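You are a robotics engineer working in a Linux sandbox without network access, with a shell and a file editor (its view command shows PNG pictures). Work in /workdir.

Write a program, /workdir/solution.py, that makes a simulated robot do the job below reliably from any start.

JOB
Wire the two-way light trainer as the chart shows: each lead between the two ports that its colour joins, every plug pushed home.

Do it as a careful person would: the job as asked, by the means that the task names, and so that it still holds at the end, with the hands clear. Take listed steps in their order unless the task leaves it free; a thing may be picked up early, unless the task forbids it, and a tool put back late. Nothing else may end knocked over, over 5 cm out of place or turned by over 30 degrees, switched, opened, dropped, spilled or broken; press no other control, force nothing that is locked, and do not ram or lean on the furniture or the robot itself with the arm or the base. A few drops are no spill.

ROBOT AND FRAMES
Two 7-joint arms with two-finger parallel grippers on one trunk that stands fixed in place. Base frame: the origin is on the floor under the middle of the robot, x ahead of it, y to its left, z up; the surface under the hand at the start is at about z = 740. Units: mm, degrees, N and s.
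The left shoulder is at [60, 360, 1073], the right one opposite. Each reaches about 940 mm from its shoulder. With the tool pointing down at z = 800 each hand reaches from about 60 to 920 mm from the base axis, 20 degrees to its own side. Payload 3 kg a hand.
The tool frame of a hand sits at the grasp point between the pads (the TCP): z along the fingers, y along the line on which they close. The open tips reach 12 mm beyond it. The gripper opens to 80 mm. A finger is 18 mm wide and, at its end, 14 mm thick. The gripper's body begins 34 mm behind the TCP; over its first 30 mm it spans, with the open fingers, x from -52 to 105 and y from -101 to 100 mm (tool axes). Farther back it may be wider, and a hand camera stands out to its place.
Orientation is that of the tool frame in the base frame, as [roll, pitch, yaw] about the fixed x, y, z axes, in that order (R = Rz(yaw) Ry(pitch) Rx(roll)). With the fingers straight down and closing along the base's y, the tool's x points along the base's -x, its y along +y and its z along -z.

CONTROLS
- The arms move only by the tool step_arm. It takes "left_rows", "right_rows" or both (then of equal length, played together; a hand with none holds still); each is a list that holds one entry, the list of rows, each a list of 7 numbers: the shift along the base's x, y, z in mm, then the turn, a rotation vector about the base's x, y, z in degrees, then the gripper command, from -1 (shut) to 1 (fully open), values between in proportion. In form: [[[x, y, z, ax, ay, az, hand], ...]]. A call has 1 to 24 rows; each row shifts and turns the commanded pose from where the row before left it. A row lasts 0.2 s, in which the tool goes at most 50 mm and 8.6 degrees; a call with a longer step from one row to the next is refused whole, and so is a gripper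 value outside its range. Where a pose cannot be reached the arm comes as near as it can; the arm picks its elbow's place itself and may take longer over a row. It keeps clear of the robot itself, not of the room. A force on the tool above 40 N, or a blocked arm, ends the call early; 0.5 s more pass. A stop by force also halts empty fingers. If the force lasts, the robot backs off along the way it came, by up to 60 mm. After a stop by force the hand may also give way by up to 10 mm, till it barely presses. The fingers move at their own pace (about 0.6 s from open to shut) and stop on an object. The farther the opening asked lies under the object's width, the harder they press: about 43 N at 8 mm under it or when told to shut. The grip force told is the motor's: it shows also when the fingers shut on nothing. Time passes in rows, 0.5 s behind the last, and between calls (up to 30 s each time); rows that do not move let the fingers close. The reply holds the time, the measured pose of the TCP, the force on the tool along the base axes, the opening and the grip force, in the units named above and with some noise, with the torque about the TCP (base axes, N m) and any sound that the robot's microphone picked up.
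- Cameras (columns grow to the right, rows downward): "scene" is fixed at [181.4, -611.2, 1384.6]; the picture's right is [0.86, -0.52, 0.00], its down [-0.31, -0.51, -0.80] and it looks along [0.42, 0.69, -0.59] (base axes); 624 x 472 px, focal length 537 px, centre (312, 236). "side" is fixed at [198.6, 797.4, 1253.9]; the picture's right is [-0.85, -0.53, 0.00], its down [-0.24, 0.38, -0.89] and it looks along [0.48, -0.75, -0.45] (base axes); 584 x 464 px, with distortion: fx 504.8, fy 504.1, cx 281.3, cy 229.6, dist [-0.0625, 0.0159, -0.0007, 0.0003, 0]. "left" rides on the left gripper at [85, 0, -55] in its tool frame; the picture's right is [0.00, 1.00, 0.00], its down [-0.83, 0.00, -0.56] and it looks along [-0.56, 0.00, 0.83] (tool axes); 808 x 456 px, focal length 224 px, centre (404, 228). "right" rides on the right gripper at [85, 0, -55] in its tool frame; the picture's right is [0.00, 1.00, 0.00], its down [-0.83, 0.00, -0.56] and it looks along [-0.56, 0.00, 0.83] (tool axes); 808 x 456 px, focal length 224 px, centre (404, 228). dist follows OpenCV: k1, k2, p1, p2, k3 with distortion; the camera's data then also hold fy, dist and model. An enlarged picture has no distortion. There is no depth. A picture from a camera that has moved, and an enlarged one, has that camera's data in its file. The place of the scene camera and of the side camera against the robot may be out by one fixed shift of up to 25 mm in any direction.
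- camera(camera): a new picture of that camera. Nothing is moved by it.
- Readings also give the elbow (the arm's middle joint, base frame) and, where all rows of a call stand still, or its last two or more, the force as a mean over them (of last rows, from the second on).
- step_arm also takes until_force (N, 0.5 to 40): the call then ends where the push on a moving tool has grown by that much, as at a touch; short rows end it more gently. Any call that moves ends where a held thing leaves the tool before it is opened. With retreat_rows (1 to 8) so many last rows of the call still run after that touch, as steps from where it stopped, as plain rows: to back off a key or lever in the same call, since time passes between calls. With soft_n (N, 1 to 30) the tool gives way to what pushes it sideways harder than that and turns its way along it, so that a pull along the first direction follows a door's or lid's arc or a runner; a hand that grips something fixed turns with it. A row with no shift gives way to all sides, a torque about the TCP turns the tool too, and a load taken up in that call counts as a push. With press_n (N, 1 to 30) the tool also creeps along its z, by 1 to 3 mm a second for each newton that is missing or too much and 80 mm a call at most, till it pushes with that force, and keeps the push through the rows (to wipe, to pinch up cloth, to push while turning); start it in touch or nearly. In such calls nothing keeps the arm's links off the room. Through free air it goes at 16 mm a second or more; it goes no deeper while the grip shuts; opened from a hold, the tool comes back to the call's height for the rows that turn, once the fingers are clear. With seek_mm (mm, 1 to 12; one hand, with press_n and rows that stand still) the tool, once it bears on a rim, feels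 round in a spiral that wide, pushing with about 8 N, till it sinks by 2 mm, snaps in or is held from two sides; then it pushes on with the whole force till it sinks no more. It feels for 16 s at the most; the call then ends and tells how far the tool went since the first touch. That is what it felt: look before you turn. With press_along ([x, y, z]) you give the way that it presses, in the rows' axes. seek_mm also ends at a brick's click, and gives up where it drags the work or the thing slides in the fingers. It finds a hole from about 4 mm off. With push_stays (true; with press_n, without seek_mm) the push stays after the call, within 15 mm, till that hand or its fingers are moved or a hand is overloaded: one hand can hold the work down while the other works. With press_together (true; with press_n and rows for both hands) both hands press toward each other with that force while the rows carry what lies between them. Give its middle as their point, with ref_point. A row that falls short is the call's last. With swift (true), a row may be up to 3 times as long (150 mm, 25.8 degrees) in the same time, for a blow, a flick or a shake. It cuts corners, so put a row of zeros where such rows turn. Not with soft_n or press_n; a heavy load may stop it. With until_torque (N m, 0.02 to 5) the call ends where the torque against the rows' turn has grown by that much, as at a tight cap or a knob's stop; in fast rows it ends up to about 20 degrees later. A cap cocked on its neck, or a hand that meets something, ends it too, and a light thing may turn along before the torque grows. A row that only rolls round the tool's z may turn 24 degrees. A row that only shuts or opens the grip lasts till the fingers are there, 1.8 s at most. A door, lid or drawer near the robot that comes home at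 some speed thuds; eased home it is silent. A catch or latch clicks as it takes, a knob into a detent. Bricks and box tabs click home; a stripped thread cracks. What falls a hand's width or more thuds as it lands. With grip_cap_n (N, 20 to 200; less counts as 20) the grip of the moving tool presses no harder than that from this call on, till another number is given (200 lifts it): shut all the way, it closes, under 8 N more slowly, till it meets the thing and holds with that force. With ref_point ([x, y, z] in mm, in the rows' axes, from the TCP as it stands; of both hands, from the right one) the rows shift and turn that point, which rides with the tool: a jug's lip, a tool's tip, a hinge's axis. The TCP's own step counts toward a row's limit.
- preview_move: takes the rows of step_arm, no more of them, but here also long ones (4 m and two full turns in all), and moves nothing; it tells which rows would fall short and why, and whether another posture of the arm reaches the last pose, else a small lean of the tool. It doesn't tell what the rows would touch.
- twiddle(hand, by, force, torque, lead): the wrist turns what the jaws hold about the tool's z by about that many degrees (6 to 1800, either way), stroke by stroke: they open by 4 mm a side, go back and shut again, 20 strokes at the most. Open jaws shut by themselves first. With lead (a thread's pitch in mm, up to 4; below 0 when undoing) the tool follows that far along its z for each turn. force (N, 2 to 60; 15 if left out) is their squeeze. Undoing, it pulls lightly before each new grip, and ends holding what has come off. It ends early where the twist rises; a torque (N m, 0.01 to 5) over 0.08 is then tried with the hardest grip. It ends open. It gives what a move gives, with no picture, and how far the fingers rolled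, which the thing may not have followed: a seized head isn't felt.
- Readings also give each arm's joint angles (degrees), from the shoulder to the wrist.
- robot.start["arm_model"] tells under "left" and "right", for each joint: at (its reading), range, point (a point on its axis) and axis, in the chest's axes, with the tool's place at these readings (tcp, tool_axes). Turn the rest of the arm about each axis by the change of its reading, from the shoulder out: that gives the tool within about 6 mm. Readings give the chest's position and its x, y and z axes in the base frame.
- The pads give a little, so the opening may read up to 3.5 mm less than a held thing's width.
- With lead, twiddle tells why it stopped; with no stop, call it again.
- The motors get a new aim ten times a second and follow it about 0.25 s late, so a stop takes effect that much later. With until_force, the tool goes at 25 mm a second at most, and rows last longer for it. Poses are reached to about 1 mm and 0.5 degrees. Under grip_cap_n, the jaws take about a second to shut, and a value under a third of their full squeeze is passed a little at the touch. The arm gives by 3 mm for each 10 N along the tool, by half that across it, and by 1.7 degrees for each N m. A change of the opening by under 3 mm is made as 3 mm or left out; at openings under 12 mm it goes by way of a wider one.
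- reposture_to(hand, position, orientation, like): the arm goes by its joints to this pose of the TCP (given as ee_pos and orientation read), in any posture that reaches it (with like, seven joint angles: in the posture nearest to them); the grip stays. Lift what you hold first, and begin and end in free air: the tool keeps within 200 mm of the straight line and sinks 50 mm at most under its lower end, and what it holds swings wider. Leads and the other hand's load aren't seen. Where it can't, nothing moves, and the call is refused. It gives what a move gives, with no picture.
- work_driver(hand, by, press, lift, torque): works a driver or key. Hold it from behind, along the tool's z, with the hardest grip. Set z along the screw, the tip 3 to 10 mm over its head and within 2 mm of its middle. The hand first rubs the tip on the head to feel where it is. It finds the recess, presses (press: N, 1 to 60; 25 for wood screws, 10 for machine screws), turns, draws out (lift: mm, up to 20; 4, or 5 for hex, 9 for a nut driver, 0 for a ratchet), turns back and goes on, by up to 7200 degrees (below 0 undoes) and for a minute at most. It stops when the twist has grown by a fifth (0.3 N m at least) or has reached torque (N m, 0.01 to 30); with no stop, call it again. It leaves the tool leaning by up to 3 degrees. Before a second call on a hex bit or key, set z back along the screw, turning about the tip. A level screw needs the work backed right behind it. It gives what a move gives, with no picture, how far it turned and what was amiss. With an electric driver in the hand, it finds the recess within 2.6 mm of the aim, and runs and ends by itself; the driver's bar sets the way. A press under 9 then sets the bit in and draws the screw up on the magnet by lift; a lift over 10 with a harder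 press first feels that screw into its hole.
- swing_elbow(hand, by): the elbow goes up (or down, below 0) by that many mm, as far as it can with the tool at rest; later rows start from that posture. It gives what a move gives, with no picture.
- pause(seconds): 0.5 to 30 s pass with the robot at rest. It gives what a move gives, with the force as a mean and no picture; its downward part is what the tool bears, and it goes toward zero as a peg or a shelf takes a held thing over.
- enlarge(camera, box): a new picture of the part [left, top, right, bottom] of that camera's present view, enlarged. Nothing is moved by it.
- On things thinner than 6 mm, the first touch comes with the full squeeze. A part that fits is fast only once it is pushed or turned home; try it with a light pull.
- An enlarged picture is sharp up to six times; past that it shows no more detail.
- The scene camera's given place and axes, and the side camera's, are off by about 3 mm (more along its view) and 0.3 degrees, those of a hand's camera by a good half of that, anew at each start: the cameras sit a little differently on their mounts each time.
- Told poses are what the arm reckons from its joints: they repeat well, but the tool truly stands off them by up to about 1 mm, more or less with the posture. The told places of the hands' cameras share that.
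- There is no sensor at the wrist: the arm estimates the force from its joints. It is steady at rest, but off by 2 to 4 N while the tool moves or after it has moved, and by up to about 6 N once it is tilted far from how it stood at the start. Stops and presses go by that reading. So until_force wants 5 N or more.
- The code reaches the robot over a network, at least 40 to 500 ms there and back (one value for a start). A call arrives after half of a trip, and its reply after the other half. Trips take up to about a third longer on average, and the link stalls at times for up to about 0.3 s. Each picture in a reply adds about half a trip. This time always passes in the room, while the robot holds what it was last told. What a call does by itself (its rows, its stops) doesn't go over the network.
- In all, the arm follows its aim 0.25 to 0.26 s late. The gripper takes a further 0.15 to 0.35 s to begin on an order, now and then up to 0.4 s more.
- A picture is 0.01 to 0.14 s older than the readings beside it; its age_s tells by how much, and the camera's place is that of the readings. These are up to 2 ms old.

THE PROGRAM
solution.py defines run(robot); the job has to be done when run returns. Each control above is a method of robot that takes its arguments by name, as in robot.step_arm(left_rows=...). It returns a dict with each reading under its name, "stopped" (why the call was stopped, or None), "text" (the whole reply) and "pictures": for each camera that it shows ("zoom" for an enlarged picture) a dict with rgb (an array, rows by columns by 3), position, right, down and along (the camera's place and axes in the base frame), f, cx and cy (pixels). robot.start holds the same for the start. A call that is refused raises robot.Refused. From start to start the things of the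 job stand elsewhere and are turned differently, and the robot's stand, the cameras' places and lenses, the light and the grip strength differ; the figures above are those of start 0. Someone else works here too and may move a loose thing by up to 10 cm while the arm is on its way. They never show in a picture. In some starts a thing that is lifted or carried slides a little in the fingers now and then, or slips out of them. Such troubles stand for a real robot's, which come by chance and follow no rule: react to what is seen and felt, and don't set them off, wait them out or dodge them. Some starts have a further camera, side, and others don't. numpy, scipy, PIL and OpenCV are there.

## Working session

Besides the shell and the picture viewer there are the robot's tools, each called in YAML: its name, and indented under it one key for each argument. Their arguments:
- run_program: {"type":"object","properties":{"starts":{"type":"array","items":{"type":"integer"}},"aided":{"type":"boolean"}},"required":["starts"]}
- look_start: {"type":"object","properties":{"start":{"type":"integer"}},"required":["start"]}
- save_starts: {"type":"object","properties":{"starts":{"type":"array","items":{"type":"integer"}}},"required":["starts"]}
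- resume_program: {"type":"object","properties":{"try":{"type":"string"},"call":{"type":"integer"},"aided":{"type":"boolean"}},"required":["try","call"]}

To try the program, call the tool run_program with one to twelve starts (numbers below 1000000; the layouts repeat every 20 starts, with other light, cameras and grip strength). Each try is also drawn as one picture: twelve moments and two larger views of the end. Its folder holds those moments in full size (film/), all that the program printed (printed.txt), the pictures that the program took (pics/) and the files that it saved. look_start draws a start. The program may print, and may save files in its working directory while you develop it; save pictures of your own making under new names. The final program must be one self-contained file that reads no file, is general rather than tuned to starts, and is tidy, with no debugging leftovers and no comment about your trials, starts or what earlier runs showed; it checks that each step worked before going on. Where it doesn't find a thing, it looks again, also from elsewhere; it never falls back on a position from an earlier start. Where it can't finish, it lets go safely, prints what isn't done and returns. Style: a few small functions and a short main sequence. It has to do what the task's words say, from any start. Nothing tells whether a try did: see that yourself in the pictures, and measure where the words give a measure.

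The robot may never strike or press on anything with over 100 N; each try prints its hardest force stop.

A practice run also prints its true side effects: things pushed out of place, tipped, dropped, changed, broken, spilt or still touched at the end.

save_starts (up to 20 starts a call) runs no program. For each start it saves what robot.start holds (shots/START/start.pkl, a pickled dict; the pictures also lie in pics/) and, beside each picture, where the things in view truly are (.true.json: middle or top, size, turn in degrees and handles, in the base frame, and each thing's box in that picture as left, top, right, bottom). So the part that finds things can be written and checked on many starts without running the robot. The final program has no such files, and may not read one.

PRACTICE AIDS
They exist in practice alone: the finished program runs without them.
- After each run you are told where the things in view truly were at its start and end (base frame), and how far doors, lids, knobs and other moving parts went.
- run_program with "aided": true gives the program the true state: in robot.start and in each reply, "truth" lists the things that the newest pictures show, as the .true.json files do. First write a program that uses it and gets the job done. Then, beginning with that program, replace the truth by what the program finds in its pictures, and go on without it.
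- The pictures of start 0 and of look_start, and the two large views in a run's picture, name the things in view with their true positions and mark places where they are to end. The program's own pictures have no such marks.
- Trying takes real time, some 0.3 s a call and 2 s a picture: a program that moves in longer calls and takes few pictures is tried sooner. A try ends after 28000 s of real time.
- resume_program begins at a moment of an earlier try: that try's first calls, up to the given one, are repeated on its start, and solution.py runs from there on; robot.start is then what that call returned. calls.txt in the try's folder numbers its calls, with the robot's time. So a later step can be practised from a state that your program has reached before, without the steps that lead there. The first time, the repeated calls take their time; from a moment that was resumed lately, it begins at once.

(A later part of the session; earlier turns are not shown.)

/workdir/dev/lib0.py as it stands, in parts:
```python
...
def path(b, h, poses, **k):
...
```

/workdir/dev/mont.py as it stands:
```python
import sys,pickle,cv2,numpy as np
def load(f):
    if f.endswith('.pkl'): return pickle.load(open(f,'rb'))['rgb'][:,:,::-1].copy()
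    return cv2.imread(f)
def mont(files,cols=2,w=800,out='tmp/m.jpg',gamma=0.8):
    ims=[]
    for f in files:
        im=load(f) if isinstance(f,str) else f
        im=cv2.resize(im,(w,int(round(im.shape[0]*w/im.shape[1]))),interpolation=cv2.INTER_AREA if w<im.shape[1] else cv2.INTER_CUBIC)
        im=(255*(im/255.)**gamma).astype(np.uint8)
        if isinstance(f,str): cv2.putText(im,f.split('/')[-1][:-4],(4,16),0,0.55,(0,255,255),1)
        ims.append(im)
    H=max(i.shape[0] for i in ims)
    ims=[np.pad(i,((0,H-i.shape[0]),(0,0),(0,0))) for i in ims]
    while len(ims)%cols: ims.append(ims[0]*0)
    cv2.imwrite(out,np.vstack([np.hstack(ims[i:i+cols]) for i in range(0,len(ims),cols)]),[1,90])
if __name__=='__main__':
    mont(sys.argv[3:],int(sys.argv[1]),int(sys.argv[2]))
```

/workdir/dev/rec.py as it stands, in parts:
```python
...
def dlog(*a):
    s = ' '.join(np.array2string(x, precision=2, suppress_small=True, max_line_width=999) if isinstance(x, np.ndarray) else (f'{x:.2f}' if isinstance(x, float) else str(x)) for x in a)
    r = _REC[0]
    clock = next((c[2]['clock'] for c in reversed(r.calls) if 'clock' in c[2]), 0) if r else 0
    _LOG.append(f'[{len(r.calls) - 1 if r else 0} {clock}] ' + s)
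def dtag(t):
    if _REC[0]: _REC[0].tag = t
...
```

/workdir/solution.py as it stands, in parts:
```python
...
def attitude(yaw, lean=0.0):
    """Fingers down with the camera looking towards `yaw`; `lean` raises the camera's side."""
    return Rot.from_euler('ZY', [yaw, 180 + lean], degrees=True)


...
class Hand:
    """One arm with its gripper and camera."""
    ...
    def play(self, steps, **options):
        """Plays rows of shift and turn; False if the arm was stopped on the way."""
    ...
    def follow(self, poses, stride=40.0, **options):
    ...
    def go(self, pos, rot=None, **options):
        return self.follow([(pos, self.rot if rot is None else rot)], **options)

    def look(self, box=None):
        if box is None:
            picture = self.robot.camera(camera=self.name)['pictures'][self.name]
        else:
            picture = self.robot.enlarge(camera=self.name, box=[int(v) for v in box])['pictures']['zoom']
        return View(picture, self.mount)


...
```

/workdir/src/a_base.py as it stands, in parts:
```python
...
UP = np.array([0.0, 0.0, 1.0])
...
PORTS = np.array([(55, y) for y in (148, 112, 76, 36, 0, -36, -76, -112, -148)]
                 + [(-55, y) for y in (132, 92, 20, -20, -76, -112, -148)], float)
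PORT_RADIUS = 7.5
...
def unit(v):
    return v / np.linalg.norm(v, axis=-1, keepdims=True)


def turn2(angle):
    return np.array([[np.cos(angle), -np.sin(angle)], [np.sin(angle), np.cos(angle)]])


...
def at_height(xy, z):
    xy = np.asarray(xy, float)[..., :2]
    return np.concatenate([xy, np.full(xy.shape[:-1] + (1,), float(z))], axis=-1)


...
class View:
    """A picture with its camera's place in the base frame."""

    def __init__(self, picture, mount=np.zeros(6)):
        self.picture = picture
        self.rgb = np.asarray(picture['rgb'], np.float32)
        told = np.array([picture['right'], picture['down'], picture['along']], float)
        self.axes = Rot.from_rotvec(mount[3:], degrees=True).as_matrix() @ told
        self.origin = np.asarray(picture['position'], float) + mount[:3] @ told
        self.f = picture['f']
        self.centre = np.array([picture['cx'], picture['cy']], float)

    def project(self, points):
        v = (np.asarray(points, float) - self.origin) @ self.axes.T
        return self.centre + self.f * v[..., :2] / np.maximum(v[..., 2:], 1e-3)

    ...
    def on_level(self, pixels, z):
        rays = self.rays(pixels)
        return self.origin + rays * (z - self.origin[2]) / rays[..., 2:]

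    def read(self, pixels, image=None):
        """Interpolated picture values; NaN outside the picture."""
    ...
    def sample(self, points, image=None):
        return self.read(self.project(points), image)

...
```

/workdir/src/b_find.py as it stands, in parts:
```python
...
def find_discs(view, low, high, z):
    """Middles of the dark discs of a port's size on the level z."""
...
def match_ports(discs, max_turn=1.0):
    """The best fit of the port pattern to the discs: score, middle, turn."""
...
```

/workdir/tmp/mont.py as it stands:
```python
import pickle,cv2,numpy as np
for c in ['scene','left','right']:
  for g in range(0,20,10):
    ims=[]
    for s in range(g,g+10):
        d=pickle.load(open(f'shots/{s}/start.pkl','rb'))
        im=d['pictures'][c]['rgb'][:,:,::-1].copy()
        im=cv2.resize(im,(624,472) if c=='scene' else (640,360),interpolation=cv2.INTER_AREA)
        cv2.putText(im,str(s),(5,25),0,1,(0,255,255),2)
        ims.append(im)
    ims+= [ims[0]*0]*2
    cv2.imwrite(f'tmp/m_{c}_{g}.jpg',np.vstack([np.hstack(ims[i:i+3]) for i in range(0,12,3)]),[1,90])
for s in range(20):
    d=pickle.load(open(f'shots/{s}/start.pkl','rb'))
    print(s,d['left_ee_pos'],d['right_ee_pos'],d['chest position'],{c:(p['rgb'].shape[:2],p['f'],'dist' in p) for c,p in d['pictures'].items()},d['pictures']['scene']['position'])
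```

run_program:
  starts: [0,1,12,8]

```text
start 0: the program ran to its end; ended at 31 s after 27 calls; force stops 0; side effects: none; picture: runs/006_start0/film.png
truly, at the start (base frame, mm): red lead middle [524.0, 354.0, 850.0]; red plug middle [524.0, 419.0, 773.0], turned -90.0 degrees; red plug middle [524.0, 289.0, 773.0], turned -90.0 degrees; green lead middle [609.0, 354.0, 850.0]; green plug middle [609.0, 419.0, 773.0], turned -90.0 degrees; green plug middle [609.0, 289.0, 773.0], turned -90.0 degrees; black lead middle [694.0, 354.0, 850.0]; black plug middle [694.0, 419.0, 773.0], turned -90.0 degrees; black plug middle [694.0, 289.0, 773.0], turned -90.0 degrees; brown lead middle [779.0, 354.0, 850.0]; brown plug middle [779.0, 419.0, 773.0], turned -90.0 degrees; brown plug middle [779.0, 289.0, 773.0], turned -90.0 degrees; blue lead middle [524.0, -246.0, 850.0]; blue plug middle [524.0, -181.0, 773.0], turned -90.0 degrees; blue plug middle [524.0, -311.0, 773.0], turned -90.0 degrees; orange lead middle [609.0, -246.0, 850.0]
truly, at the end (base frame, mm): red lead middle [524.0, 354.0, 850.0]; red plug middle [524.0, 419.0, 773.0], turned -90.0 degrees; red plug middle [524.0, 289.0, 773.0], turned -90.0 degrees; green lead middle [609.0, 354.0, 850.0]; green plug middle [609.0, 419.0, 773.0], turned -90.0 degrees; green plug middle [609.0, 289.0, 773.0], turned -90.0 degrees; black lead middle [694.0, 354.0, 850.0]; black plug middle [694.0, 419.0, 773.0], turned -90.0 degrees; black plug middle [694.0, 289.0, 773.0], turned -90.0 degrees; brown lead middle [779.0, 354.0, 850.0]; brown plug middle [779.0, 419.0, 773.0], turned -90.0 degrees; brown plug middle [779.0, 289.0, 773.0], turned -90.0 degrees; blue lead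 middle [524.0, -246.0, 850.0]; blue plug middle [524.0, -181.0, 773.0], turned -90.0 degrees; blue plug middle [524.0, -311.0, 773.0], turned -90.0 degrees; orange lead middle [609.0, -246.0, 850.0]

start 1: the program ran to its end; ended at 38 s after 27 calls; force stops 0; side effects: none; picture: runs/006_start1/film.png
truly, at the start (base frame, mm): red lead middle [424.0, 154.0, 850.0]; red plug middle [424.0, 219.0, 773.0], turned -90.0 degrees; red plug middle [424.0, 89.0, 773.0], turned -90.0 degrees; green lead middle [509.0, 154.0, 850.0]; green plug middle [509.0, 219.0, 773.0], turned -90.0 degrees; green plug middle [509.0, 89.0, 773.0], turned -90.0 degrees; black lead middle [594.0, 154.0, 850.0]; black plug middle [594.0, 219.0, 773.0], turned -90.0 degrees; black plug middle [594.0, 89.0, 773.0], turned -90.0 degrees; brown lead middle [679.0, 154.0, 850.0]; brown plug middle [679.0, 219.0, 773.0], turned -90.0 degrees; brown plug middle [679.0, 89.0, 773.0], turned -90.0 degrees; blue lead middle [424.0, -446.0, 850.0]; blue plug middle [424.0, -381.0, 773.0], turned -90.0 degrees; blue plug middle [424.0, -511.0, 773.0], turned -90.0 degrees; orange lead middle [509.0, -446.0, 850.0]
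truly, at the end (base frame, mm): red lead middle [424.0, 154.0, 850.0]; red plug middle [424.0, 219.0, 773.0], turned -90.0 degrees; red plug middle [424.0, 89.0, 773.0], turned -90.0 degrees; green lead middle [509.0, 154.0, 850.0]; green plug middle [509.0, 219.0, 773.0], turned -90.0 degrees; green plug middle [509.0, 89.0, 773.0], turned -90.0 degrees; black lead middle [594.0, 154.0, 850.0]; black plug middle [594.0, 219.0, 773.0], turned -90.0 degrees; black plug middle [594.0, 89.0, 773.0], turned -90.0 degrees; brown lead middle [679.0, 154.0, 850.0]; brown plug middle [679.0, 219.0, 773.0], turned -90.0 degrees; brown plug middle [679.0, 89.0, 773.0], turned -90.0 degrees; blue lead middle [424.0, -446.0, 850.0]; blue plug middle [424.0, -381.0, 773.0], turned -90.0 degrees; blue plug middle [424.0, -511.0, 773.0], turned -90.0 degrees; orange lead middle [509.0, -446.0, 850.0]

start 12: the program ran to its end; ended at 39 s after 27 calls; force stops 0; side effects: none; picture: runs/006_start12/film.png
truly, at the start (base frame, mm): red lead middle [624.0, 254.0, 850.0]; red plug middle [624.0, 319.0, 773.0], turned -90.0 degrees; red plug middle [624.0, 189.0, 773.0], turned -90.0 degrees; green lead middle [709.0, 254.0, 850.0]; green plug middle [709.0, 319.0, 773.0], turned -90.0 degrees; green plug middle [709.0, 189.0, 773.0], turned -90.0 degrees; black lead middle [794.0, 254.0, 850.0]; black plug middle [794.0, 319.0, 773.0], turned -90.0 degrees; black plug middle [794.0, 189.0, 773.0], turned -90.0 degrees; brown lead middle [879.0, 254.0, 850.0]; brown plug middle [879.0, 319.0, 773.0], turned -90.0 degrees; brown plug middle [879.0, 189.0, 773.0], turned -90.0 degrees; blue lead middle [624.0, -346.0, 850.0]; blue plug middle [624.0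, -281.0, 773.0], turned -90.0 degrees; blue plug middle [624.0, -411.0, 773.0], turned -90.0 degrees; orange lead middle [709.0, -346.0, 850.0]
truly, at the end (base frame, mm): red lead middle [624.0, 254.0, 850.0]; red plug middle [624.0, 319.0, 773.0], turned -90.0 degrees; red plug middle [624.0, 189.0, 773.0], turned -90.0 degrees; green lead middle [709.0, 254.0, 850.0]; green plug middle [709.0, 319.0, 773.0], turned -90.0 degrees; green plug middle [709.0, 189.0, 773.0], turned -90.0 degrees; black lead middle [794.0, 254.0, 850.0]; black plug middle [794.0, 319.0, 773.0], turned -90.0 degrees; black plug middle [794.0, 189.0, 773.0], turned -90.0 degrees; brown lead middle [879.0, 254.0, 850.0]; brown plug middle [879.0, 319.0, 773.0], turned -90.0 degrees; brown plug middle [879.0, 189.0, 773.0], turned -90.0 degrees; blue lead middle [624.0, -346.0, 850.0]; blue plug middle [624.0, -281.0, 773.0], turned -90.0 degrees; blue plug middle [624.0, -411.0, 773.0], turned -90.0 degrees; orange lead middle [709.0, -346.0, 850.0]

start 8: the program ran to its end; ended at 42 s after 27 calls; force stops 0; side effects: none; picture: runs/006_start8/film.png
truly, at the start (base frame, mm): red lead middle [574.0, 304.0, 850.0]; red plug middle [574.0, 369.0, 773.0], turned -90.0 degrees; red plug middle [574.0, 239.0, 773.0], turned -90.0 degrees; green lead middle [659.0, 304.0, 850.0]; green plug middle [659.0, 369.0, 773.0], turned -90.0 degrees; green plug middle [659.0, 239.0, 773.0], turned -90.0 degrees; black lead middle [744.0, 304.0, 850.0]; black plug middle [744.0, 369.0, 773.0], turned -90.0 degrees; black plug middle [744.0, 239.0, 773.0], turned -90.0 degrees; brown lead middle [829.0, 304.0, 850.0]; brown plug middle [829.0, 369.0, 773.0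], turned -90.0 degrees; brown plug middle [829.0, 239.0, 773.0], turned -90.0 degrees; blue lead middle [574.0, -296.0, 850.0]; blue plug middle [574.0, -231.0, 773.0], turned -90.0 degrees; blue plug middle [574.0, -361.0, 773.0], turned -90.0 degrees; orange lead middle [659.0, -296.0, 850.0]
truly, at the end (base frame, mm): red lead middle [574.0, 304.0, 850.0]; red plug middle [574.0, 369.0, 773.0], turned -90.0 degrees; red plug middle [574.0, 239.0, 773.0], turned -90.0 degrees; green lead middle [659.0, 304.0, 850.0]; green plug middle [659.0, 369.0, 773.0], turned -90.0 degrees; green plug middle [659.0, 239.0, 773.0], turned -90.0 degrees; black lead middle [744.0, 304.0, 850.0]; black plug middle [744.0, 369.0, 773.0], turned -90.0 degrees; black plug middle [744.0, 239.0, 773.0], turned -90.0 degrees; brown lead middle [829.0, 304.0, 850.0]; brown plug middle [829.0, 369.0, 773.0], turned -90.0 degrees; brown plug middle [829.0, 239.0, 773.0], turned -90.0 degrees; blue lead middle [574.0, -296.0, 850.0]; blue plug middle [574.0, -231.0, 773.0], turned -90.0 degrees; blue plug middle [574.0, -361.0, 773.0], turned -90.0 degrees; orange lead middle [659.0, -296.0, 850.0]
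```

```bash
cd /workdir; ls runs; cat runs/007*/log.txt; cat runs/007*/calls.txt | tr '\n' ';'; python3 dev/mont.py 4 460 $(ls runs/007*/pics/*.png | grep -v 000_)
```

```text
002_start0
003_start0
004_start0
005_start0
006_start0
006_start1
006_start12
006_start8cat: 'runs/007*/log.txt': No such file or directory
cat: 'runs/007*/calls.txt': No such file or directory
ls: cannot access 'runs/007*/pics/*.png': No such file or directory
Traceback (most recent call last):
  File "/workdir/dev/mont.py", line 18, in <module>
    mont(sys.argv[3:],int(sys.argv[1]),int(sys.argv[2]))
    ~~~~^^^^^^^^^^^^^^^^^^^^^^^^^^^^^^^^^^^^^^^^^^^^^^^^
  File "/workdir/dev/mont.py", line 13, in mont
    H=max(i.shape[0] for i in ims)
ValueError: max() iterable argument is empty
```

View /workdir/tmp/m.jpg

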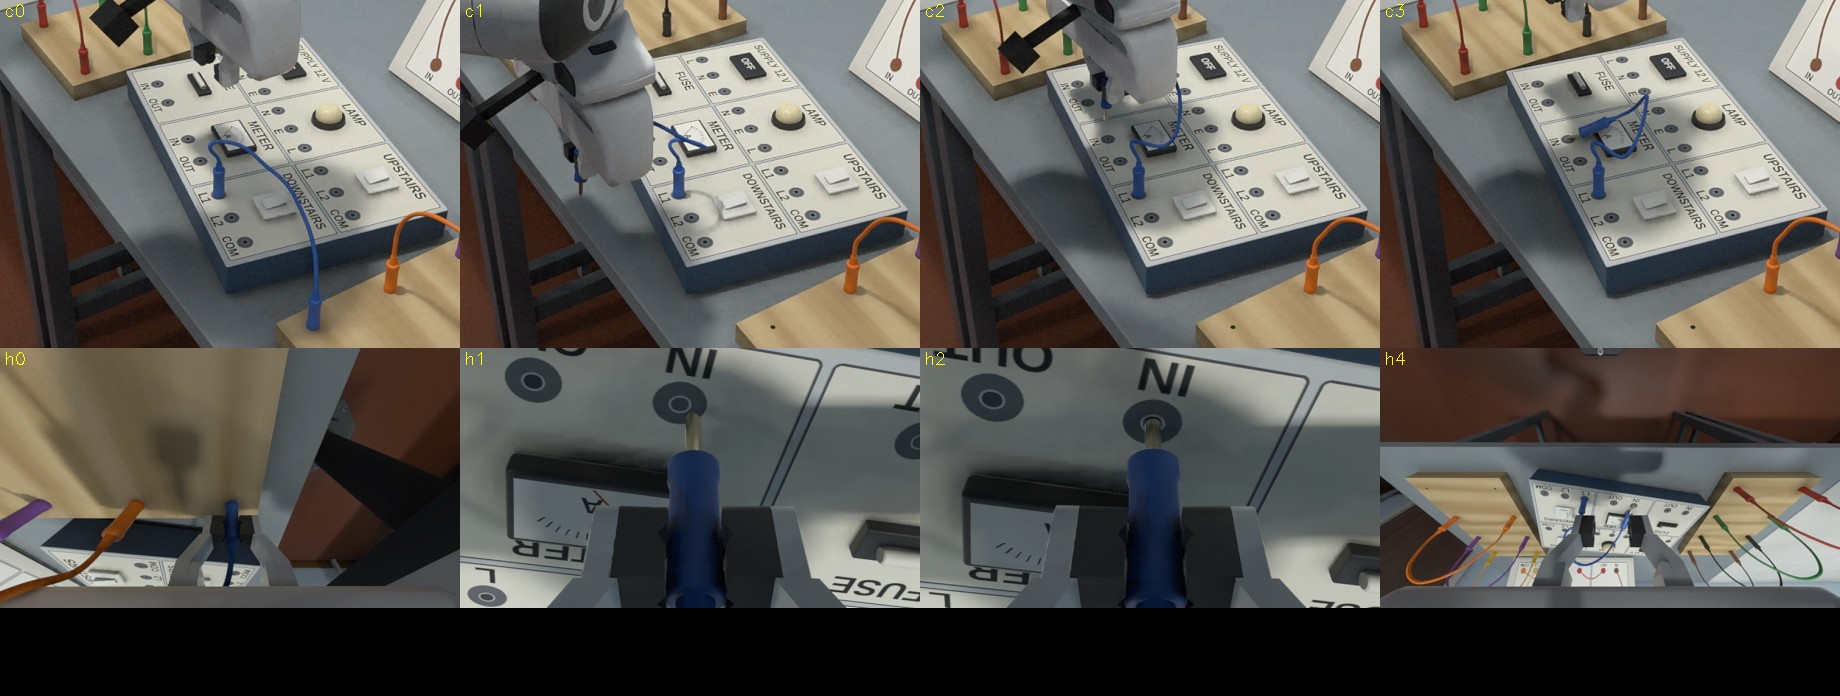

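```bash
cd /workdir
cat runs/006_start1/log.txt; python3 dev/mont.py 4 400 $(ls runs/006_start1/pics/*.png | grep -v 000_ | head -12)
```

```text
[3 2.8] (np.float64(13.699118391032632), array([ 467.72200179, -121.28821545]), np.float64(-0.12287050759768149))
[4 2.8] (np.float64(15.768468010355011), array([ 475.24038462, -126.07692308]), np.float64(-0.11598198448032472))
```

View /workdir/tmp/m.jpg

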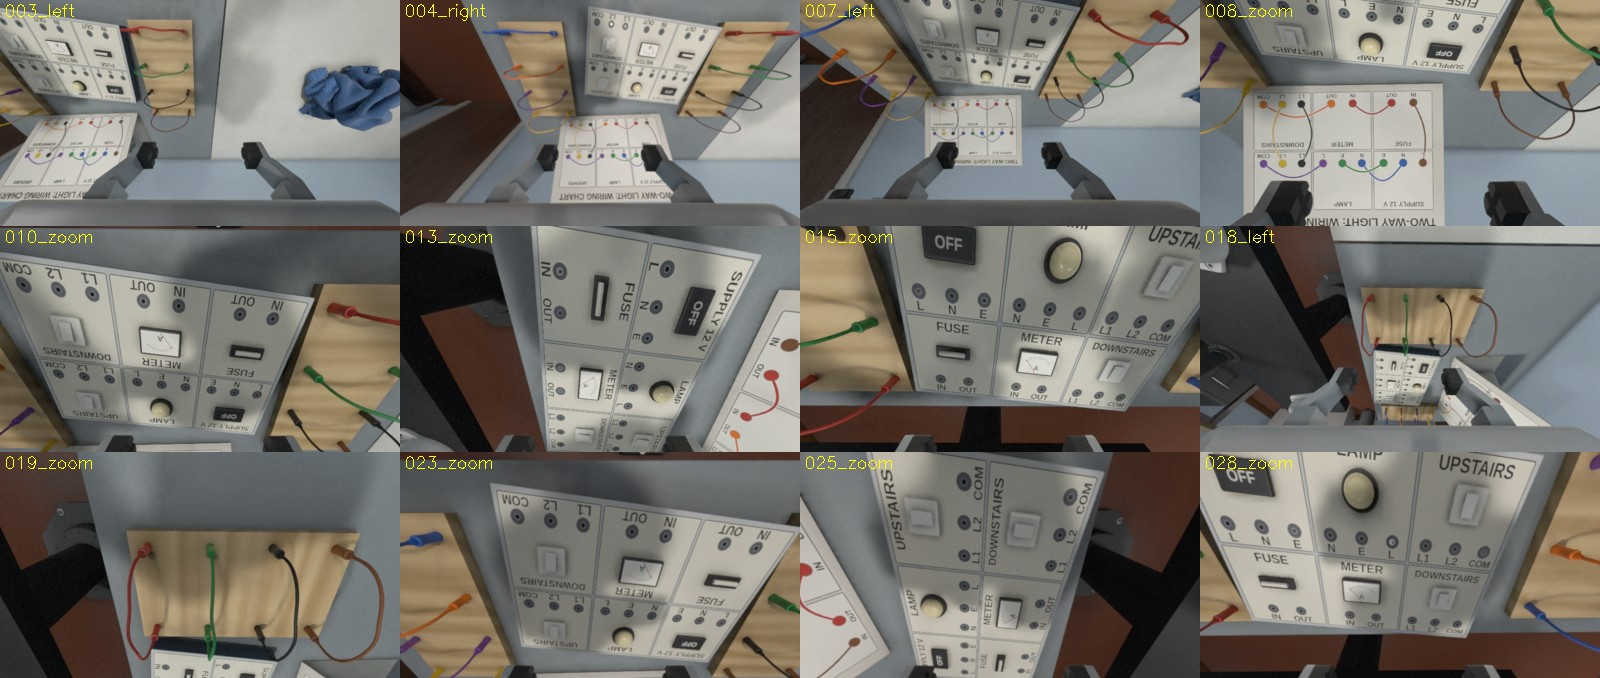

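```bash
cd /workdir && cat > dev/off.py <<'E'
import pickle,glob,cv2,numpy as np,sys,os
np.set_printoptions(precision=2,suppress=True,linewidth=200)
def src(*names):
    g={'dlog':print,'dtag':lambda t:None}
    for n in names or sorted(glob.glob('/workdir/src/*.py')): exec(compile(open(n).read(),n,'exec'),g)
    return g
def calls(run): return pickle.load(open(f'/workdir/runs/{run}/calls.pkl','rb'))
def pics(run,tag=None):
    """(index, hand, tag, picture, reply, last move reply)"""
    out=[]; last=None
    for i,(name,k,r,t) in enumerate(calls(run)):
        if 'left_ee_pos' in r and name not in('camera','enlarge'): last=r
        if name in('camera','enlarge') and (tag is None or t.startswith(tag)):
            c,p=next(iter(r['pictures'].items())); p=dict(p)
            f=f'/workdir/runs/{run}/pics/{i:03d}_{c}.png'
            if not os.path.exists(f): continue
            p['rgb']=cv2.imread(f)[:,:,::-1].copy()
            out.append((i,k['camera'],t,p,r,last))
    return out
E
cat >> src/b_find.py <<'E'


def measure_port(view, place):
    """The pixel of the middle of the port that lies within 3 mm of `place`; None if it is hidden."""
    angles = np.linspace(0, 2 * np.pi, 36, endpoint=False)
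    spokes = np.c_[np.cos(angles), np.sin(angles), 0 * angles]
    radii = np.arange(3.5, 11.6, 0.2)
    place = np.array(place, float)
    for _ in range(2):
        grey = view.sample(place + spokes[:, None] * radii[:, None]).mean(axis=2)
        rise = ndimage.gaussian_filter1d(np.log(np.nan_to_num(grey, nan=0) + 10), 2, axis=1, order=1)
        peak = rise[:, 1:-1].argmax(axis=1) + 1
        before, top, after = (rise[np.arange(len(peak)), peak + k] for k in (-1, 0, 1))
        edge = radii[peak] + 0.1 * np.clip((before - after) / (before - 2 * top + after - 1e-9), -1, 1)
        clear = (top > 0.025) & np.isfinite(grey).all(axis=1)
        if clear.sum() < 20:
            return None
        fit = least_squares(lambda q: (spokes[:, :2] @ q[:2] + q[2] - edge)[clear], [0, 0, PORT_RADIUS],
                            loss='cauchy', f_scale=0.2)
        place[:2] += fit.x[:2]
    if (np.abs(fit.fun) < 0.35).sum() < 22 or abs(fit.x[2] - PORT_RADIUS) > 0.6:
        return None
    return view.project(place)


def port_places(pose):
    """The ports in the base frame for the trainer's pose: x, y, z of its face and its turn."""
    return at_height(PORTS @ turn2(pose[3]).T + pose[:2], pose[2])


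def sight_ports(view, pose):
    """Which ports the view shows, and at which pixels."""
    pixels = {i: measure_port(view, place) for i, place in enumerate(port_places(pose))}
    seen = [i for i, pixel in pixels.items() if pixel is not None]
    return seen, np.array([pixels[i] for i in seen]).reshape(-1, 2)


def search_trainer(view, z):
    """The trainer's rough pose, from anywhere in the view; None if it is not there."""
    low, high = view.origin[:2] - 450, view.origin[:2] + 450
    score, middle, turn = match_ports(find_discs(view, low, high, z))
    return np.r_[middle, z, turn] if score > 7.5 else None


def calibrate(sightings, pose):
    """One camera's mounting error and the trainer's pose, from views taken from several sides."""
    def misses(q):
        out = [q[:3] / 6, q[3:6] / 0.6, [(q[8] - pose[2]) / 15]]
        for view, seen, pixels in sightings:
            places = port_places(q[6:])[seen]
            out.append((View(view.picture, q[:6], False).on_level(pixels, q[8]) - places)[:, :2].ravel())
        return np.concatenate(out)

    fit = least_squares(misses, np.r_[np.zeros(6), pose], loss='soft_l1')
    return fit.x[:6], fit.x[6:], np.std(fit.fun[7:])
E
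python3 - <<'E'
import re
s=open('/workdir/src/a_base.py').read()
s=s.replace("mount=np.zeros(6)):\n        self.picture = picture\n        self.rgb = np.asarray(picture['rgb'], np.float32)","mount=np.zeros(6), pixels=True):\n        self.picture = picture\n        self.rgb = np.asarray(picture['rgb'], np.float32) if pixels else None")
open('/workdir/src/a_base.py','w').write(s)
E
cat > tmp/t.py <<'E'
import sys,time; sys.path.insert(0,'dev')
from off import *
globals().update(src())
for s in (0,1,8,12):
    P=pics(f'006_start{s}')
    for h in('left','right'):
        S=[]
        for i,hh,t,p,r,l in P:
            if hh==h and t in('cal','over'):
                t0=time.time(); v=View(p); pose=search_trainer(v,780); t1=time.time()
                seen,px=sight_ports(v,pose); S.append((v,seen,px))
        m,q,e=calibrate(S,pose)
        print(s,h,[len(x[1]) for x in S],m,q,round(e,2),round(t1-t0,2),round(time.time()-t1,2))
        print('      ',*[(View(v.picture,m).on_level(px,q[2])-port_places(q)[seen]).mean(0)[:2] for v,seen,px in S], 'tool shift',m[:3]@np.array([[0,1,0],[-.827,0,-.562],[-.562,0,.827]]))
print(P[0][4].keys())
res=np.vstack([((View(v.picture,m).on_level(px,q[2])-port_places(q)[seen])[:,:2]@turn2(q[3]))[None] for v,seen,px in S if len(seen)==16]); print((res-res.mean(1,keepdims=True)).mean(0).T)
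E
python3 tmp/t.py
```

```text
0 left [7] [-0.    0.11 -0.17 -0.13 -0.15 -0.1 ] [604.84  56.17 778.72  -0.19] 0.13 0.3 0.19
       [-0.  0.] tool shift [-0.  -0.  -0.2]
0 right [2] [-0.    0.01 -0.02  0.   -0.   -0.  ] [604.81  57.08 779.87  -0.2 ] 0.0 0.22 0.18
       [-0. -0.] tool shift [-0.   -0.   -0.02]Traceback (most recent call last):
  File "/workdir/tmp/t.py", line 11, in <module>
    seen,px=sight_ports(v,pose); S.append((v,seen,px))
            ~~~~~~~~~~~^^^^^^^^
  File "/workdir/src/b_find.py", line 71, in sight_ports
    pixels = {i: measure_port(view, place) for i, place in enumerate(port_places(pose))}
                                                                     ~~~~~~~~~~~^^^^^^
  File "/workdir/src/b_find.py", line 66, in port_places
    return at_height(PORTS @ turn2(pose[3]).T + pose[:2], pose[2])
                                   ~~~~^^^
TypeError: 'NoneType' object is not subscriptable
```

```bash
cd /workdir && python3 - <<'E'
s=open('dev/off.py').read()
s=s.replace("out=[]; last=None\n","out=[]; last=None\n    files=sorted((f for f in glob.glob(f'/workdir/runs/{run}/pics/*.png') if not os.path.basename(f).startswith('000_')),key=lambda f:int(os.path.basename(f).split('_')[0]))\n    C=calls(run); idx=[i for i,c in enumerate(C) if c[0] in('camera','enlarge')]; files=dict(zip(idx[::-1],files[::-1]))\n")
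s=s.replace("enumerate(calls(run))","enumerate(C)").replace("f=f'/workdir/runs/{run}/pics/{i:03d}_{c}.png'","f=files[i]; assert f.endswith(c+'.png')")
open('dev/off.py','w').write(s)
E
sed -i 's/; t1=time.time()$/; t1=time.time()\n                if pose is None: print("none",i); continue/' tmp/t.py; python3 tmp/t.py
```

```text
0 left [7, 16, 15, 16] [ 0.27 -0.96 -1.1  -0.22 -0.14 -0.02] [603.29  56.   778.57  -0.19] 0.14 0.16 0.08
       [-0.1   0.17] [-0.05  0.02] [-0.01 -0.2 ] [0.1  0.09] tool shift [ 1.42  0.27 -0.37]
0 right [2, 16, 16, 16] [-2.18 -0.44 -0.16 -0.07 -0.16  0.08] [602.96  55.87 780.33  -0.2 ] 0.22 0.16 0.07
       [-0.02 -0.22] [-0.03 -0.19] [-0.19  0.25] [ 0.22 -0.03] tool shift [ 0.46 -2.18  0.11]
1 left [0, 16, 10, 16] [0.62 0.4  0.21 0.06 0.11 0.06] [ 471.2  -125.96  777.28   -0.12] 0.18 0.16 0.1
       [nan nan] [0.   0.11] [-0.18 -0.17] [ 0.11 -0.  ] tool shift [-0.45  0.62 -0.05]
1 right [0, 13, 9, 12] [ 0.55 -1.83 -1.39  0.05  0.07  0.06] [ 472.99 -125.45  778.92   -0.12] 0.04 0.19 0.14
       [nan nan] [-0.    0.02] [ 0.04 -0.02] [-0.02 -0.01] tool shift [ 2.3   0.55 -0.12]
8 left [0, 16, 16, 16] [ 0.5   0.52  0.25 -0.13 -0.08 -0.05] [697.61  13.86 779.34  -0.16] 0.06 0.24 0.12
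       [nan nan] [0.01 0.  ] [-0.01  0.  ] [ 0.   -0.01] tool shift [-0.57  0.5  -0.09]
8 right [0, 16, 16, 16] [ 0.96 -1.15 -0.38  0.1  -0.03  0.01] [697.71  14.79 780.78  -0.15] 0.11 0.21 0.12
       [nan nan] [0.11 0.04] [-0.07 -0.15] [-0.04  0.11] tool shift [1.17 0.96 0.33]
12 left [0, 16, 15, 16] [-1.31  2.7   2.48  0.06  0.19  0.09] [729.31 -59.94 783.45  -0.07] 0.09 0.21 0.14
       [nan nan] [-0.08 -0.04] [ 0.13 -0.04] [-0.04  0.08] tool shift [-3.63 -1.31  0.53]
12 right [1, 16, 16, 16] [-0.08 -1.01 -0.82 -0.14  0.1  -0.05] [729.3  -59.02 779.5   -0.08] 0.06 0.17 0.08
       [-0.16 -0.04] [0.01 0.02] [ 0.03 -0.02] [-0.02 -0.  ] tool shift [ 1.3  -0.08 -0.12]
dict_keys(['stopped', 'text', 'taken', 'pictures'])
[[-0.02 -0.03 -0.01 -0.01 -0.    0.01 -0.02  0.   -0.02  0.01 -0.02  0.03  0.02  0.01  0.01  0.04]
 [-0.08  0.05 -0.   -0.06 -0.02  0.04 -0.03 -0.03  0.04  0.07  0.08 -0.02  0.01 -0.01 -0.07  0.  ]]/workdir/tmp/t.py:15: RuntimeWarning: Mean of empty slice.
  print('      ',*[(View(v.picture,m).on_level(px,q[2])-port_places(q)[seen]).mean(0)[:2] for v,seen,px in S], 'tool shift',m[:3]@np.array([[0,1,0],[-.827,0,-.562],[-.562,0,.827]]))
numpy/_core/_methods.py:136: RuntimeWarning: invalid value encountered in divide
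  ret = um.true_divide(
```

```bash
cd /workdir
cat > tmp/t.py <<'E'
import sys,time; sys.path.insert(0,'dev')
from off import *
globals().update(src())
m=np.array([-2.18,-0.44,-0.16,-0.07,-0.16,0.08])
PROFILE=np.array([(0,1.2),(1.5,2),(18,2),(18,5.6),(19,6),(23,6),(26,5.5),(46,5.5),(49,6),(51,6),(52,5),(52,3.6),(65,2.4)])
def draw(p,tip,axis,crop,k=2):
    v=View(p,m); im=cv2.resize(p['rgb'][:,:,::-1],None,fx=k,fy=k,interpolation=cv2.INTER_CUBIC); im=(255*(im/255.)**0.6).astype(np.uint8)
    a=unit(np.cross(axis,[0,1,0.])); b=np.cross(axis,a); t=np.linspace(0,2*np.pi,24,endpoint=False)
    for h,r in PROFILE:
        for u in v.project(tip+axis*h+r*(np.outer(np.cos(t),a)+np.outer(np.sin(t),b)))*k: cv2.circle(im,(int(u[0]),int(u[1])),1,(0,255,255),-1)
    return im[:,crop[0]*k:crop[1]*k]
L=lambda f:pickle.load(open(f,'rb'))
a=draw(L('runs/002_start0/a3z.pkl'),np.array([524,-181,744.]),UP,(330,490))
p=L('runs/004_start0/h5.pkl'); b=draw(p,np.array([534.3,-6.8,762.]),UP,(320,480))
c=cv2.resize(L('runs/005_start0/h1.pkl')['rgb'][:,:,::-1],None,fx=2,fy=2,interpolation=cv2.INTER_CUBIC)[:,660:980]
d=cv2.resize(L('runs/004_start0/h4.pkl')['rgb'][:,:,::-1],None,fx=2,fy=2,interpolation=cv2.INTER_CUBIC)[:,660:980]
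cv2.imwrite('tmp/a.jpg',np.hstack([a,b,(255*(c/255.)**0.6).astype(np.uint8),(255*(d/255.)**0.6).astype(np.uint8)]))
E
python3 tmp/t.py
```

```text
(no output)
```

View /workdir/tmp/a.jpg

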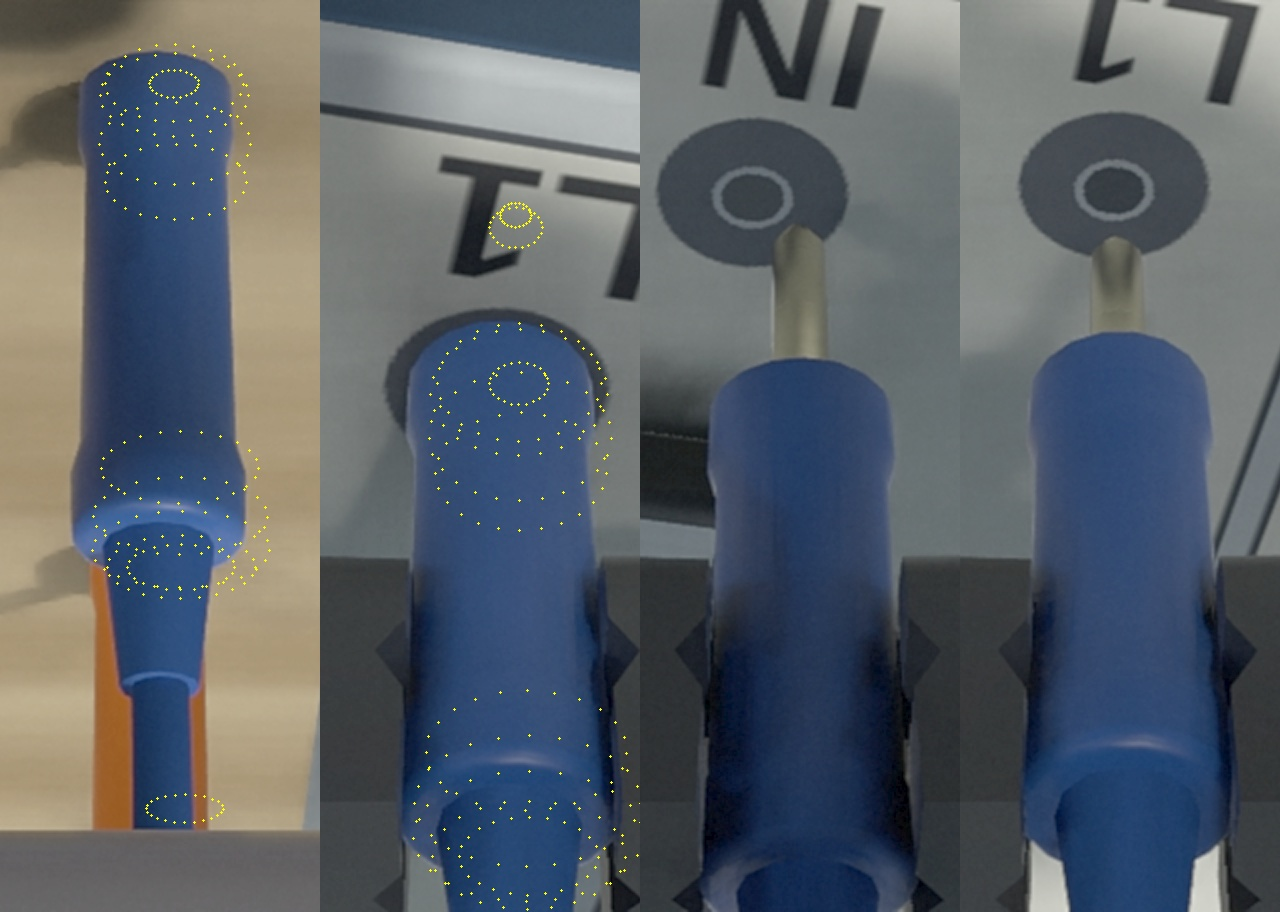

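```bash
cd /workdir && cat > dev/e6.py <<'E'
def run(robot):
    l, r = [Hand(robot, n) for n in ('left', 'right')]
    A = np.array
    for k, lean in enumerate((0, 20)):
        r.opening = 28
        r.go(A([524, -311, 900.]), attitude(90, lean)); r.go(A([524, -311, 850.])); dtag('pre'); r.look([310, 130, 498, 236])
        r.go(A([524, -311, 790.]), stride=15); r.opening = 0; r.play([[0] * 6]); dtag('in'); r.look([337, 215, 471, 345])
        r.follow([(A([524, -311, 860.]), attitude(90, lean)), (A([450, -255, 870.]), attitude(45, lean)), (A([424, -181, 870.]), attitude(0, lean)), (A([480, -60, 880.]), attitude(0, lean))])
        def both(dist):
            cam = r.pos + A([0, dist, -25.]); R = attitude(-90, -56)
            l.go(cam - R.apply([85, 0, -55]), R)
            dtag('side'); v = l.look(); u = v.project(r.pos - 20 * UP); l.look([u[0] - 67, u[1] - 38, u[0] + 67, u[1] + 38])
            dtag('own'); r.look([337, 215, 471, 345]); r.look([337, 230, 471, 306])
        if k == 0: l.go(A([480, 250, 1000.]), attitude(-70, -40))
        both(250)
        if k == 0:
            r.go(r.pos, attitude(90, lean)); both(170); l.go(l.pos + [0, 100, 0]); r.go(r.pos, attitude(0, lean))
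        r.follow([(A([424, -181, 870.]), attitude(0, lean)), (A([450, -255, 870.]), attitude(45, lean)), (A([524, -311, 830.]), attitude(90, lean))])
        if k == 1: break
        r.go(A([524, -311, 790.]), until_force=10); dlog(r.reply['stopped'], r.pos, r.force)
        r.opening = 28; r.play([[0] * 6]); r.go(r.pos + 110 * UP)
E
cat src/*.py dev/e6.py dev/rec.py > solution.py
```

```text
(no output)
```

run_program:
  starts: [0]
  aided: true

```text
start 0: the program ran to its end; ended at 46 s after 38 calls; force stops 0; side effects: blue lead is still touched; picture: runs/007_start0/film.png
truly, at the start (base frame, mm): red lead middle [524.0, 354.0, 850.0]; red plug middle [524.0, 419.0, 773.0], turned -90.0 degrees; red plug middle [524.0, 289.0, 773.0], turned -90.0 degrees; green lead middle [609.0, 354.0, 850.0]; green plug middle [609.0, 419.0, 773.0], turned -90.0 degrees; green plug middle [609.0, 289.0, 773.0], turned -90.0 degrees; black lead middle [694.0, 354.0, 850.0]; black plug middle [694.0, 419.0, 773.0], turned -90.0 degrees; black plug middle [694.0, 289.0, 773.0], turned -90.0 degrees; brown lead middle [779.0, 354.0, 850.0]; brown plug middle [779.0, 419.0, 773.0], turned -90.0 degrees; brown plug middle [779.0, 289.0, 773.0], turned -90.0 degrees; blue lead middle [524.0, -246.0, 850.0]; blue plug middle [524.0, -181.0, 773.0], turned -90.0 degrees; blue plug middle [524.0, -311.0, 773.0], turned -90.0 degrees; orange lead middle [609.0, -246.0, 850.0]
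truly, at the end (base frame, mm): red lead middle [524.0, 354.0, 850.0]; red plug middle [524.0, 419.0, 773.0], turned -90.0 degrees; red plug middle [524.0, 289.0, 773.0], turned -90.0 degrees; green lead middle [609.0, 354.0, 850.0]; green plug middle [609.0, 419.0, 773.0], turned -90.0 degrees; green plug middle [609.0, 289.0, 773.0], turned -90.0 degrees; black lead middle [694.0, 354.0, 850.0]; black plug middle [694.0, 419.0, 773.0], turned -90.0 degrees; black plug middle [694.0, 289.0, 773.0], turned -90.0 degrees; brown lead middle [779.0, 354.0, 850.0]; brown plug middle [779.0, 419.0, 773.0], turned -90.0 degrees; brown plug middle [779.0, 289.0, 773.0], turned -90.0 degrees; blue lead middle [523.0, -263.0, 819.0]; blue plug middle [524.0, -180.0, 773.0], turned -106.0 degrees; blue plug middle [495.0, -291.0, 767.0], turned -38.0 degrees; orange lead middle [609.0, -238.0, 847.0]
```

```bash
cd /workdir && cat runs/007_start0/log.txt; python3 dev/mont.py 4 440 $(ls runs/007_start0/pics/*zoom.png | head -12)
```

```text
[23 29.6] None [ 524.3 -310.9  790.8] [-0.5 -0.5  2. ]
```

View /workdir/tmp/m.jpg

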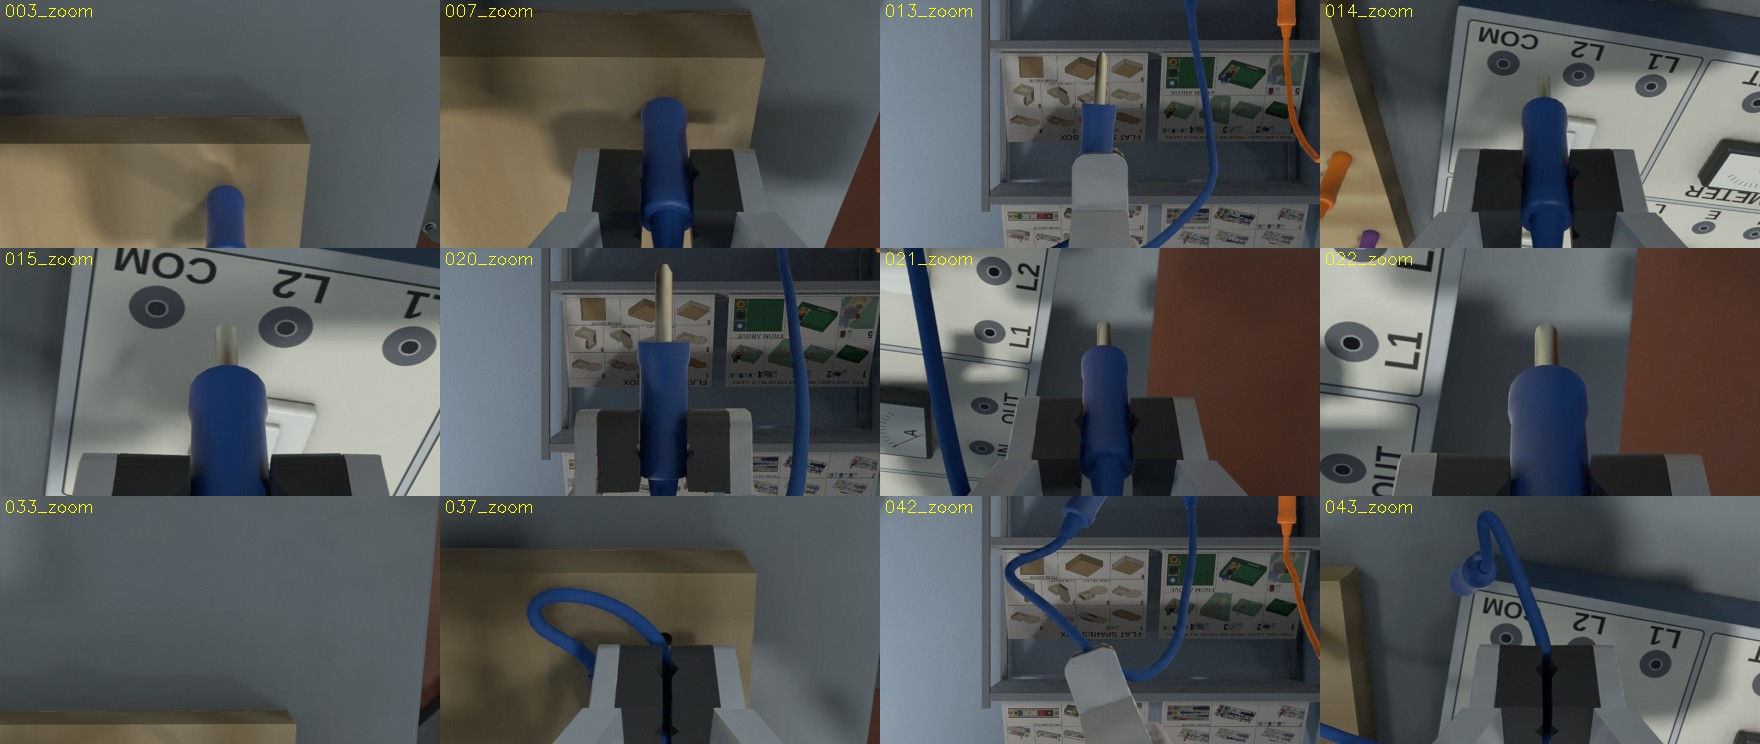

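```bash
cd /workdir && cat > tmp/t.py <<'E'
import sys,time; sys.path.insert(0,'dev')
from off import *
for i,(n,k,r,t) in enumerate(calls('007_start0')):
    if n=='step_arm' and 'right_rows' in k and 3<i<28:
        print(i,r['right_ee_pos'],r['right_contact_force'],r['right_grip_width'],[(x['centre'],x['tilt']) for x in r['truth'] if x['name']=='blue plug'][1:])
g=src(); globals().update(g)
P={i:p for i,h,t,p,r,l in pics('007_start0')}
print([(i,t) for i,h,t,p,r,l in pics('007_start0')])
p=[p for i,h,t,p,r,l in pics('007_start0','side')][3]
print(p['f'],p['position'],p['along'],p['cx'],p['cy'])
im=cv2.resize(p['rgb'][10:456,320:490,::-1],None,fx=3,fy=3,interpolation=cv2.INTER_CUBIC)
im=np.ascontiguousarray(np.rot90((255*(im/255.)**0.6).astype(np.uint8)))
cv2.imwrite('tmp/a.jpg',im)
E
python3 tmp/t.py
```

```text
4 [524.2, -310.9, 791.8] [-0.8, -0.6, 3.9] 28.2 [([524.0, -312.0, 773.0], 4)]
5 [523.4, -311.2, 790.8] [0.0, -0.4, 3.9] 10.9 [([524.0, -312.0, 773.0], 4)]
7 [480.2, -59.6, 879.4] [-0.1, -0.8, 0.4] 10.9 [([479.0, -60.0, 862.0], 4)]
14 [480.0, -60.8, 879.5] [0.0, -1.2, -1.4] 10.9 [([480.0, -61.0, 862.0], 4)]
21 [480.5, -60.8, 879.4] [-0.6, 0.5, -1.0] 10.9 [([479.0, -61.0, 862.0], 3)]
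22 [523.1, -310.7, 830.5] [-0.8, -0.7, 0.2] 10.9 [([523.0, -312.0, 813.0], 4)]
23 [524.3, -310.9, 790.8] [-0.5, -0.5, 2.0] 10.9 [([524.0, -312.0, 773.0], 4)]
24 [524.4, -310.9, 790.4] [0.3, -0.3, 1.7] 28.2 [([525.0, -312.0, 773.0], 3)]
25 [524.2, -310.8, 900.0] [-0.6, -0.5, -0.5] 28.2 [([513.0, -270.0, 769.0], 86)]
26 [524.1, -311.5, 899.7] [0.4, 0.8, -0.6] 28.2 [([513.0, -270.0, 769.0], 86)]
27 [523.8, -310.9, 850.6] [-0.6, -0.2, 0.9] 28.2 [([513.0, -270.0, 769.0], 86)]
[(3, 'pre'), (6, 'in'), (10, 'side'), (11, 'side'), (12, 'own'), (13, 'own'), (16, 'side'), (17, 'side'), (18, 'own'), (19, 'own'), (28, 'pre'), (31, 'in'), (34, 'side'), (35, 'side'), (36, 'own'), (37, 'own')]
1345.1 [480.4 108.6 854.5] [-0. -1. -0.] 410.0 192.0
```

View /workdir/tmp/a.jpg

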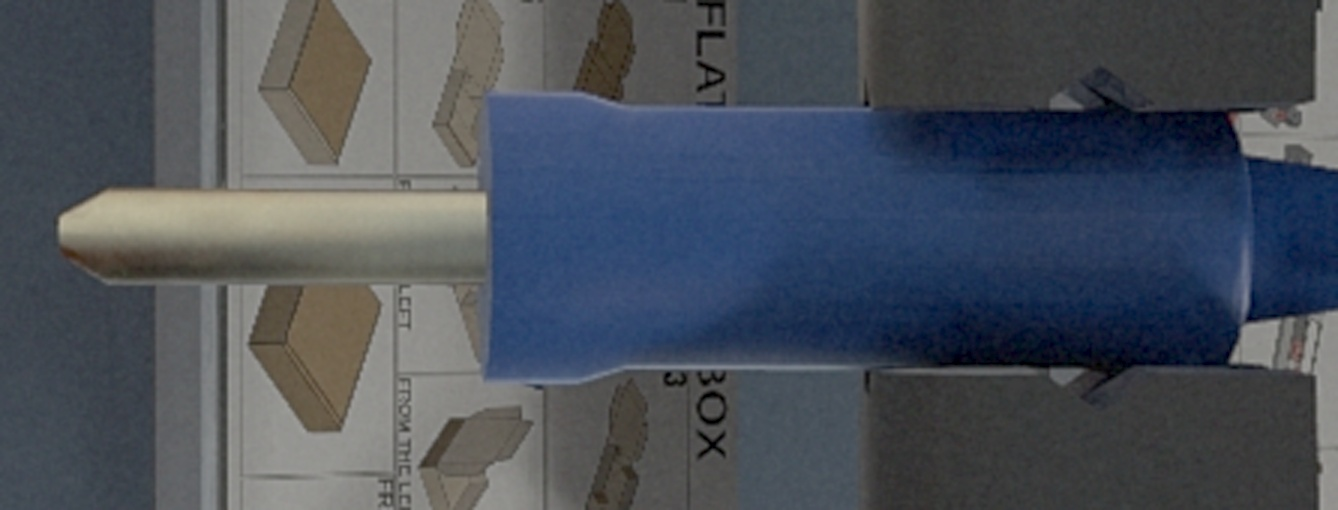

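```bash
cd /workdir
ls runs/007_start0/film; sed -n '21,26p' runs/007_start0/calls.txt; cat > dev/e7.py <<'E'
def run(robot):
    r = Hand(robot, 'right'); r.opening = 28
    for k in range(7):
        robot.enlarge(camera='scene', box=[330, 270, 530, 450]); r.look([250, 230, 560, 456])
        r.go(r.pos + 12 * UP, stride=12)
        dlog(r.pos, r.force, [(x['centre'], x['tilt']) for x in r.reply['truth'] if x['name'] == 'blue plug'])
E
cat src/*.py dev/e7.py dev/rec.py > solution.py
```

```text
00_0s.png
01_5s.png
02_11s.png
03_11s.png
04_18s.png
05_24s.png
06_30s.png
07_36s.png
08_41s.png
09_41s.png
10_46s.png
11_46s.png
21 23.7 s step_arm
22 27.4 s step_arm
23 29.6 s step_arm
24 30.6 s step_arm
25 31.8 s step_arm
26 32.9 s step_arm
```

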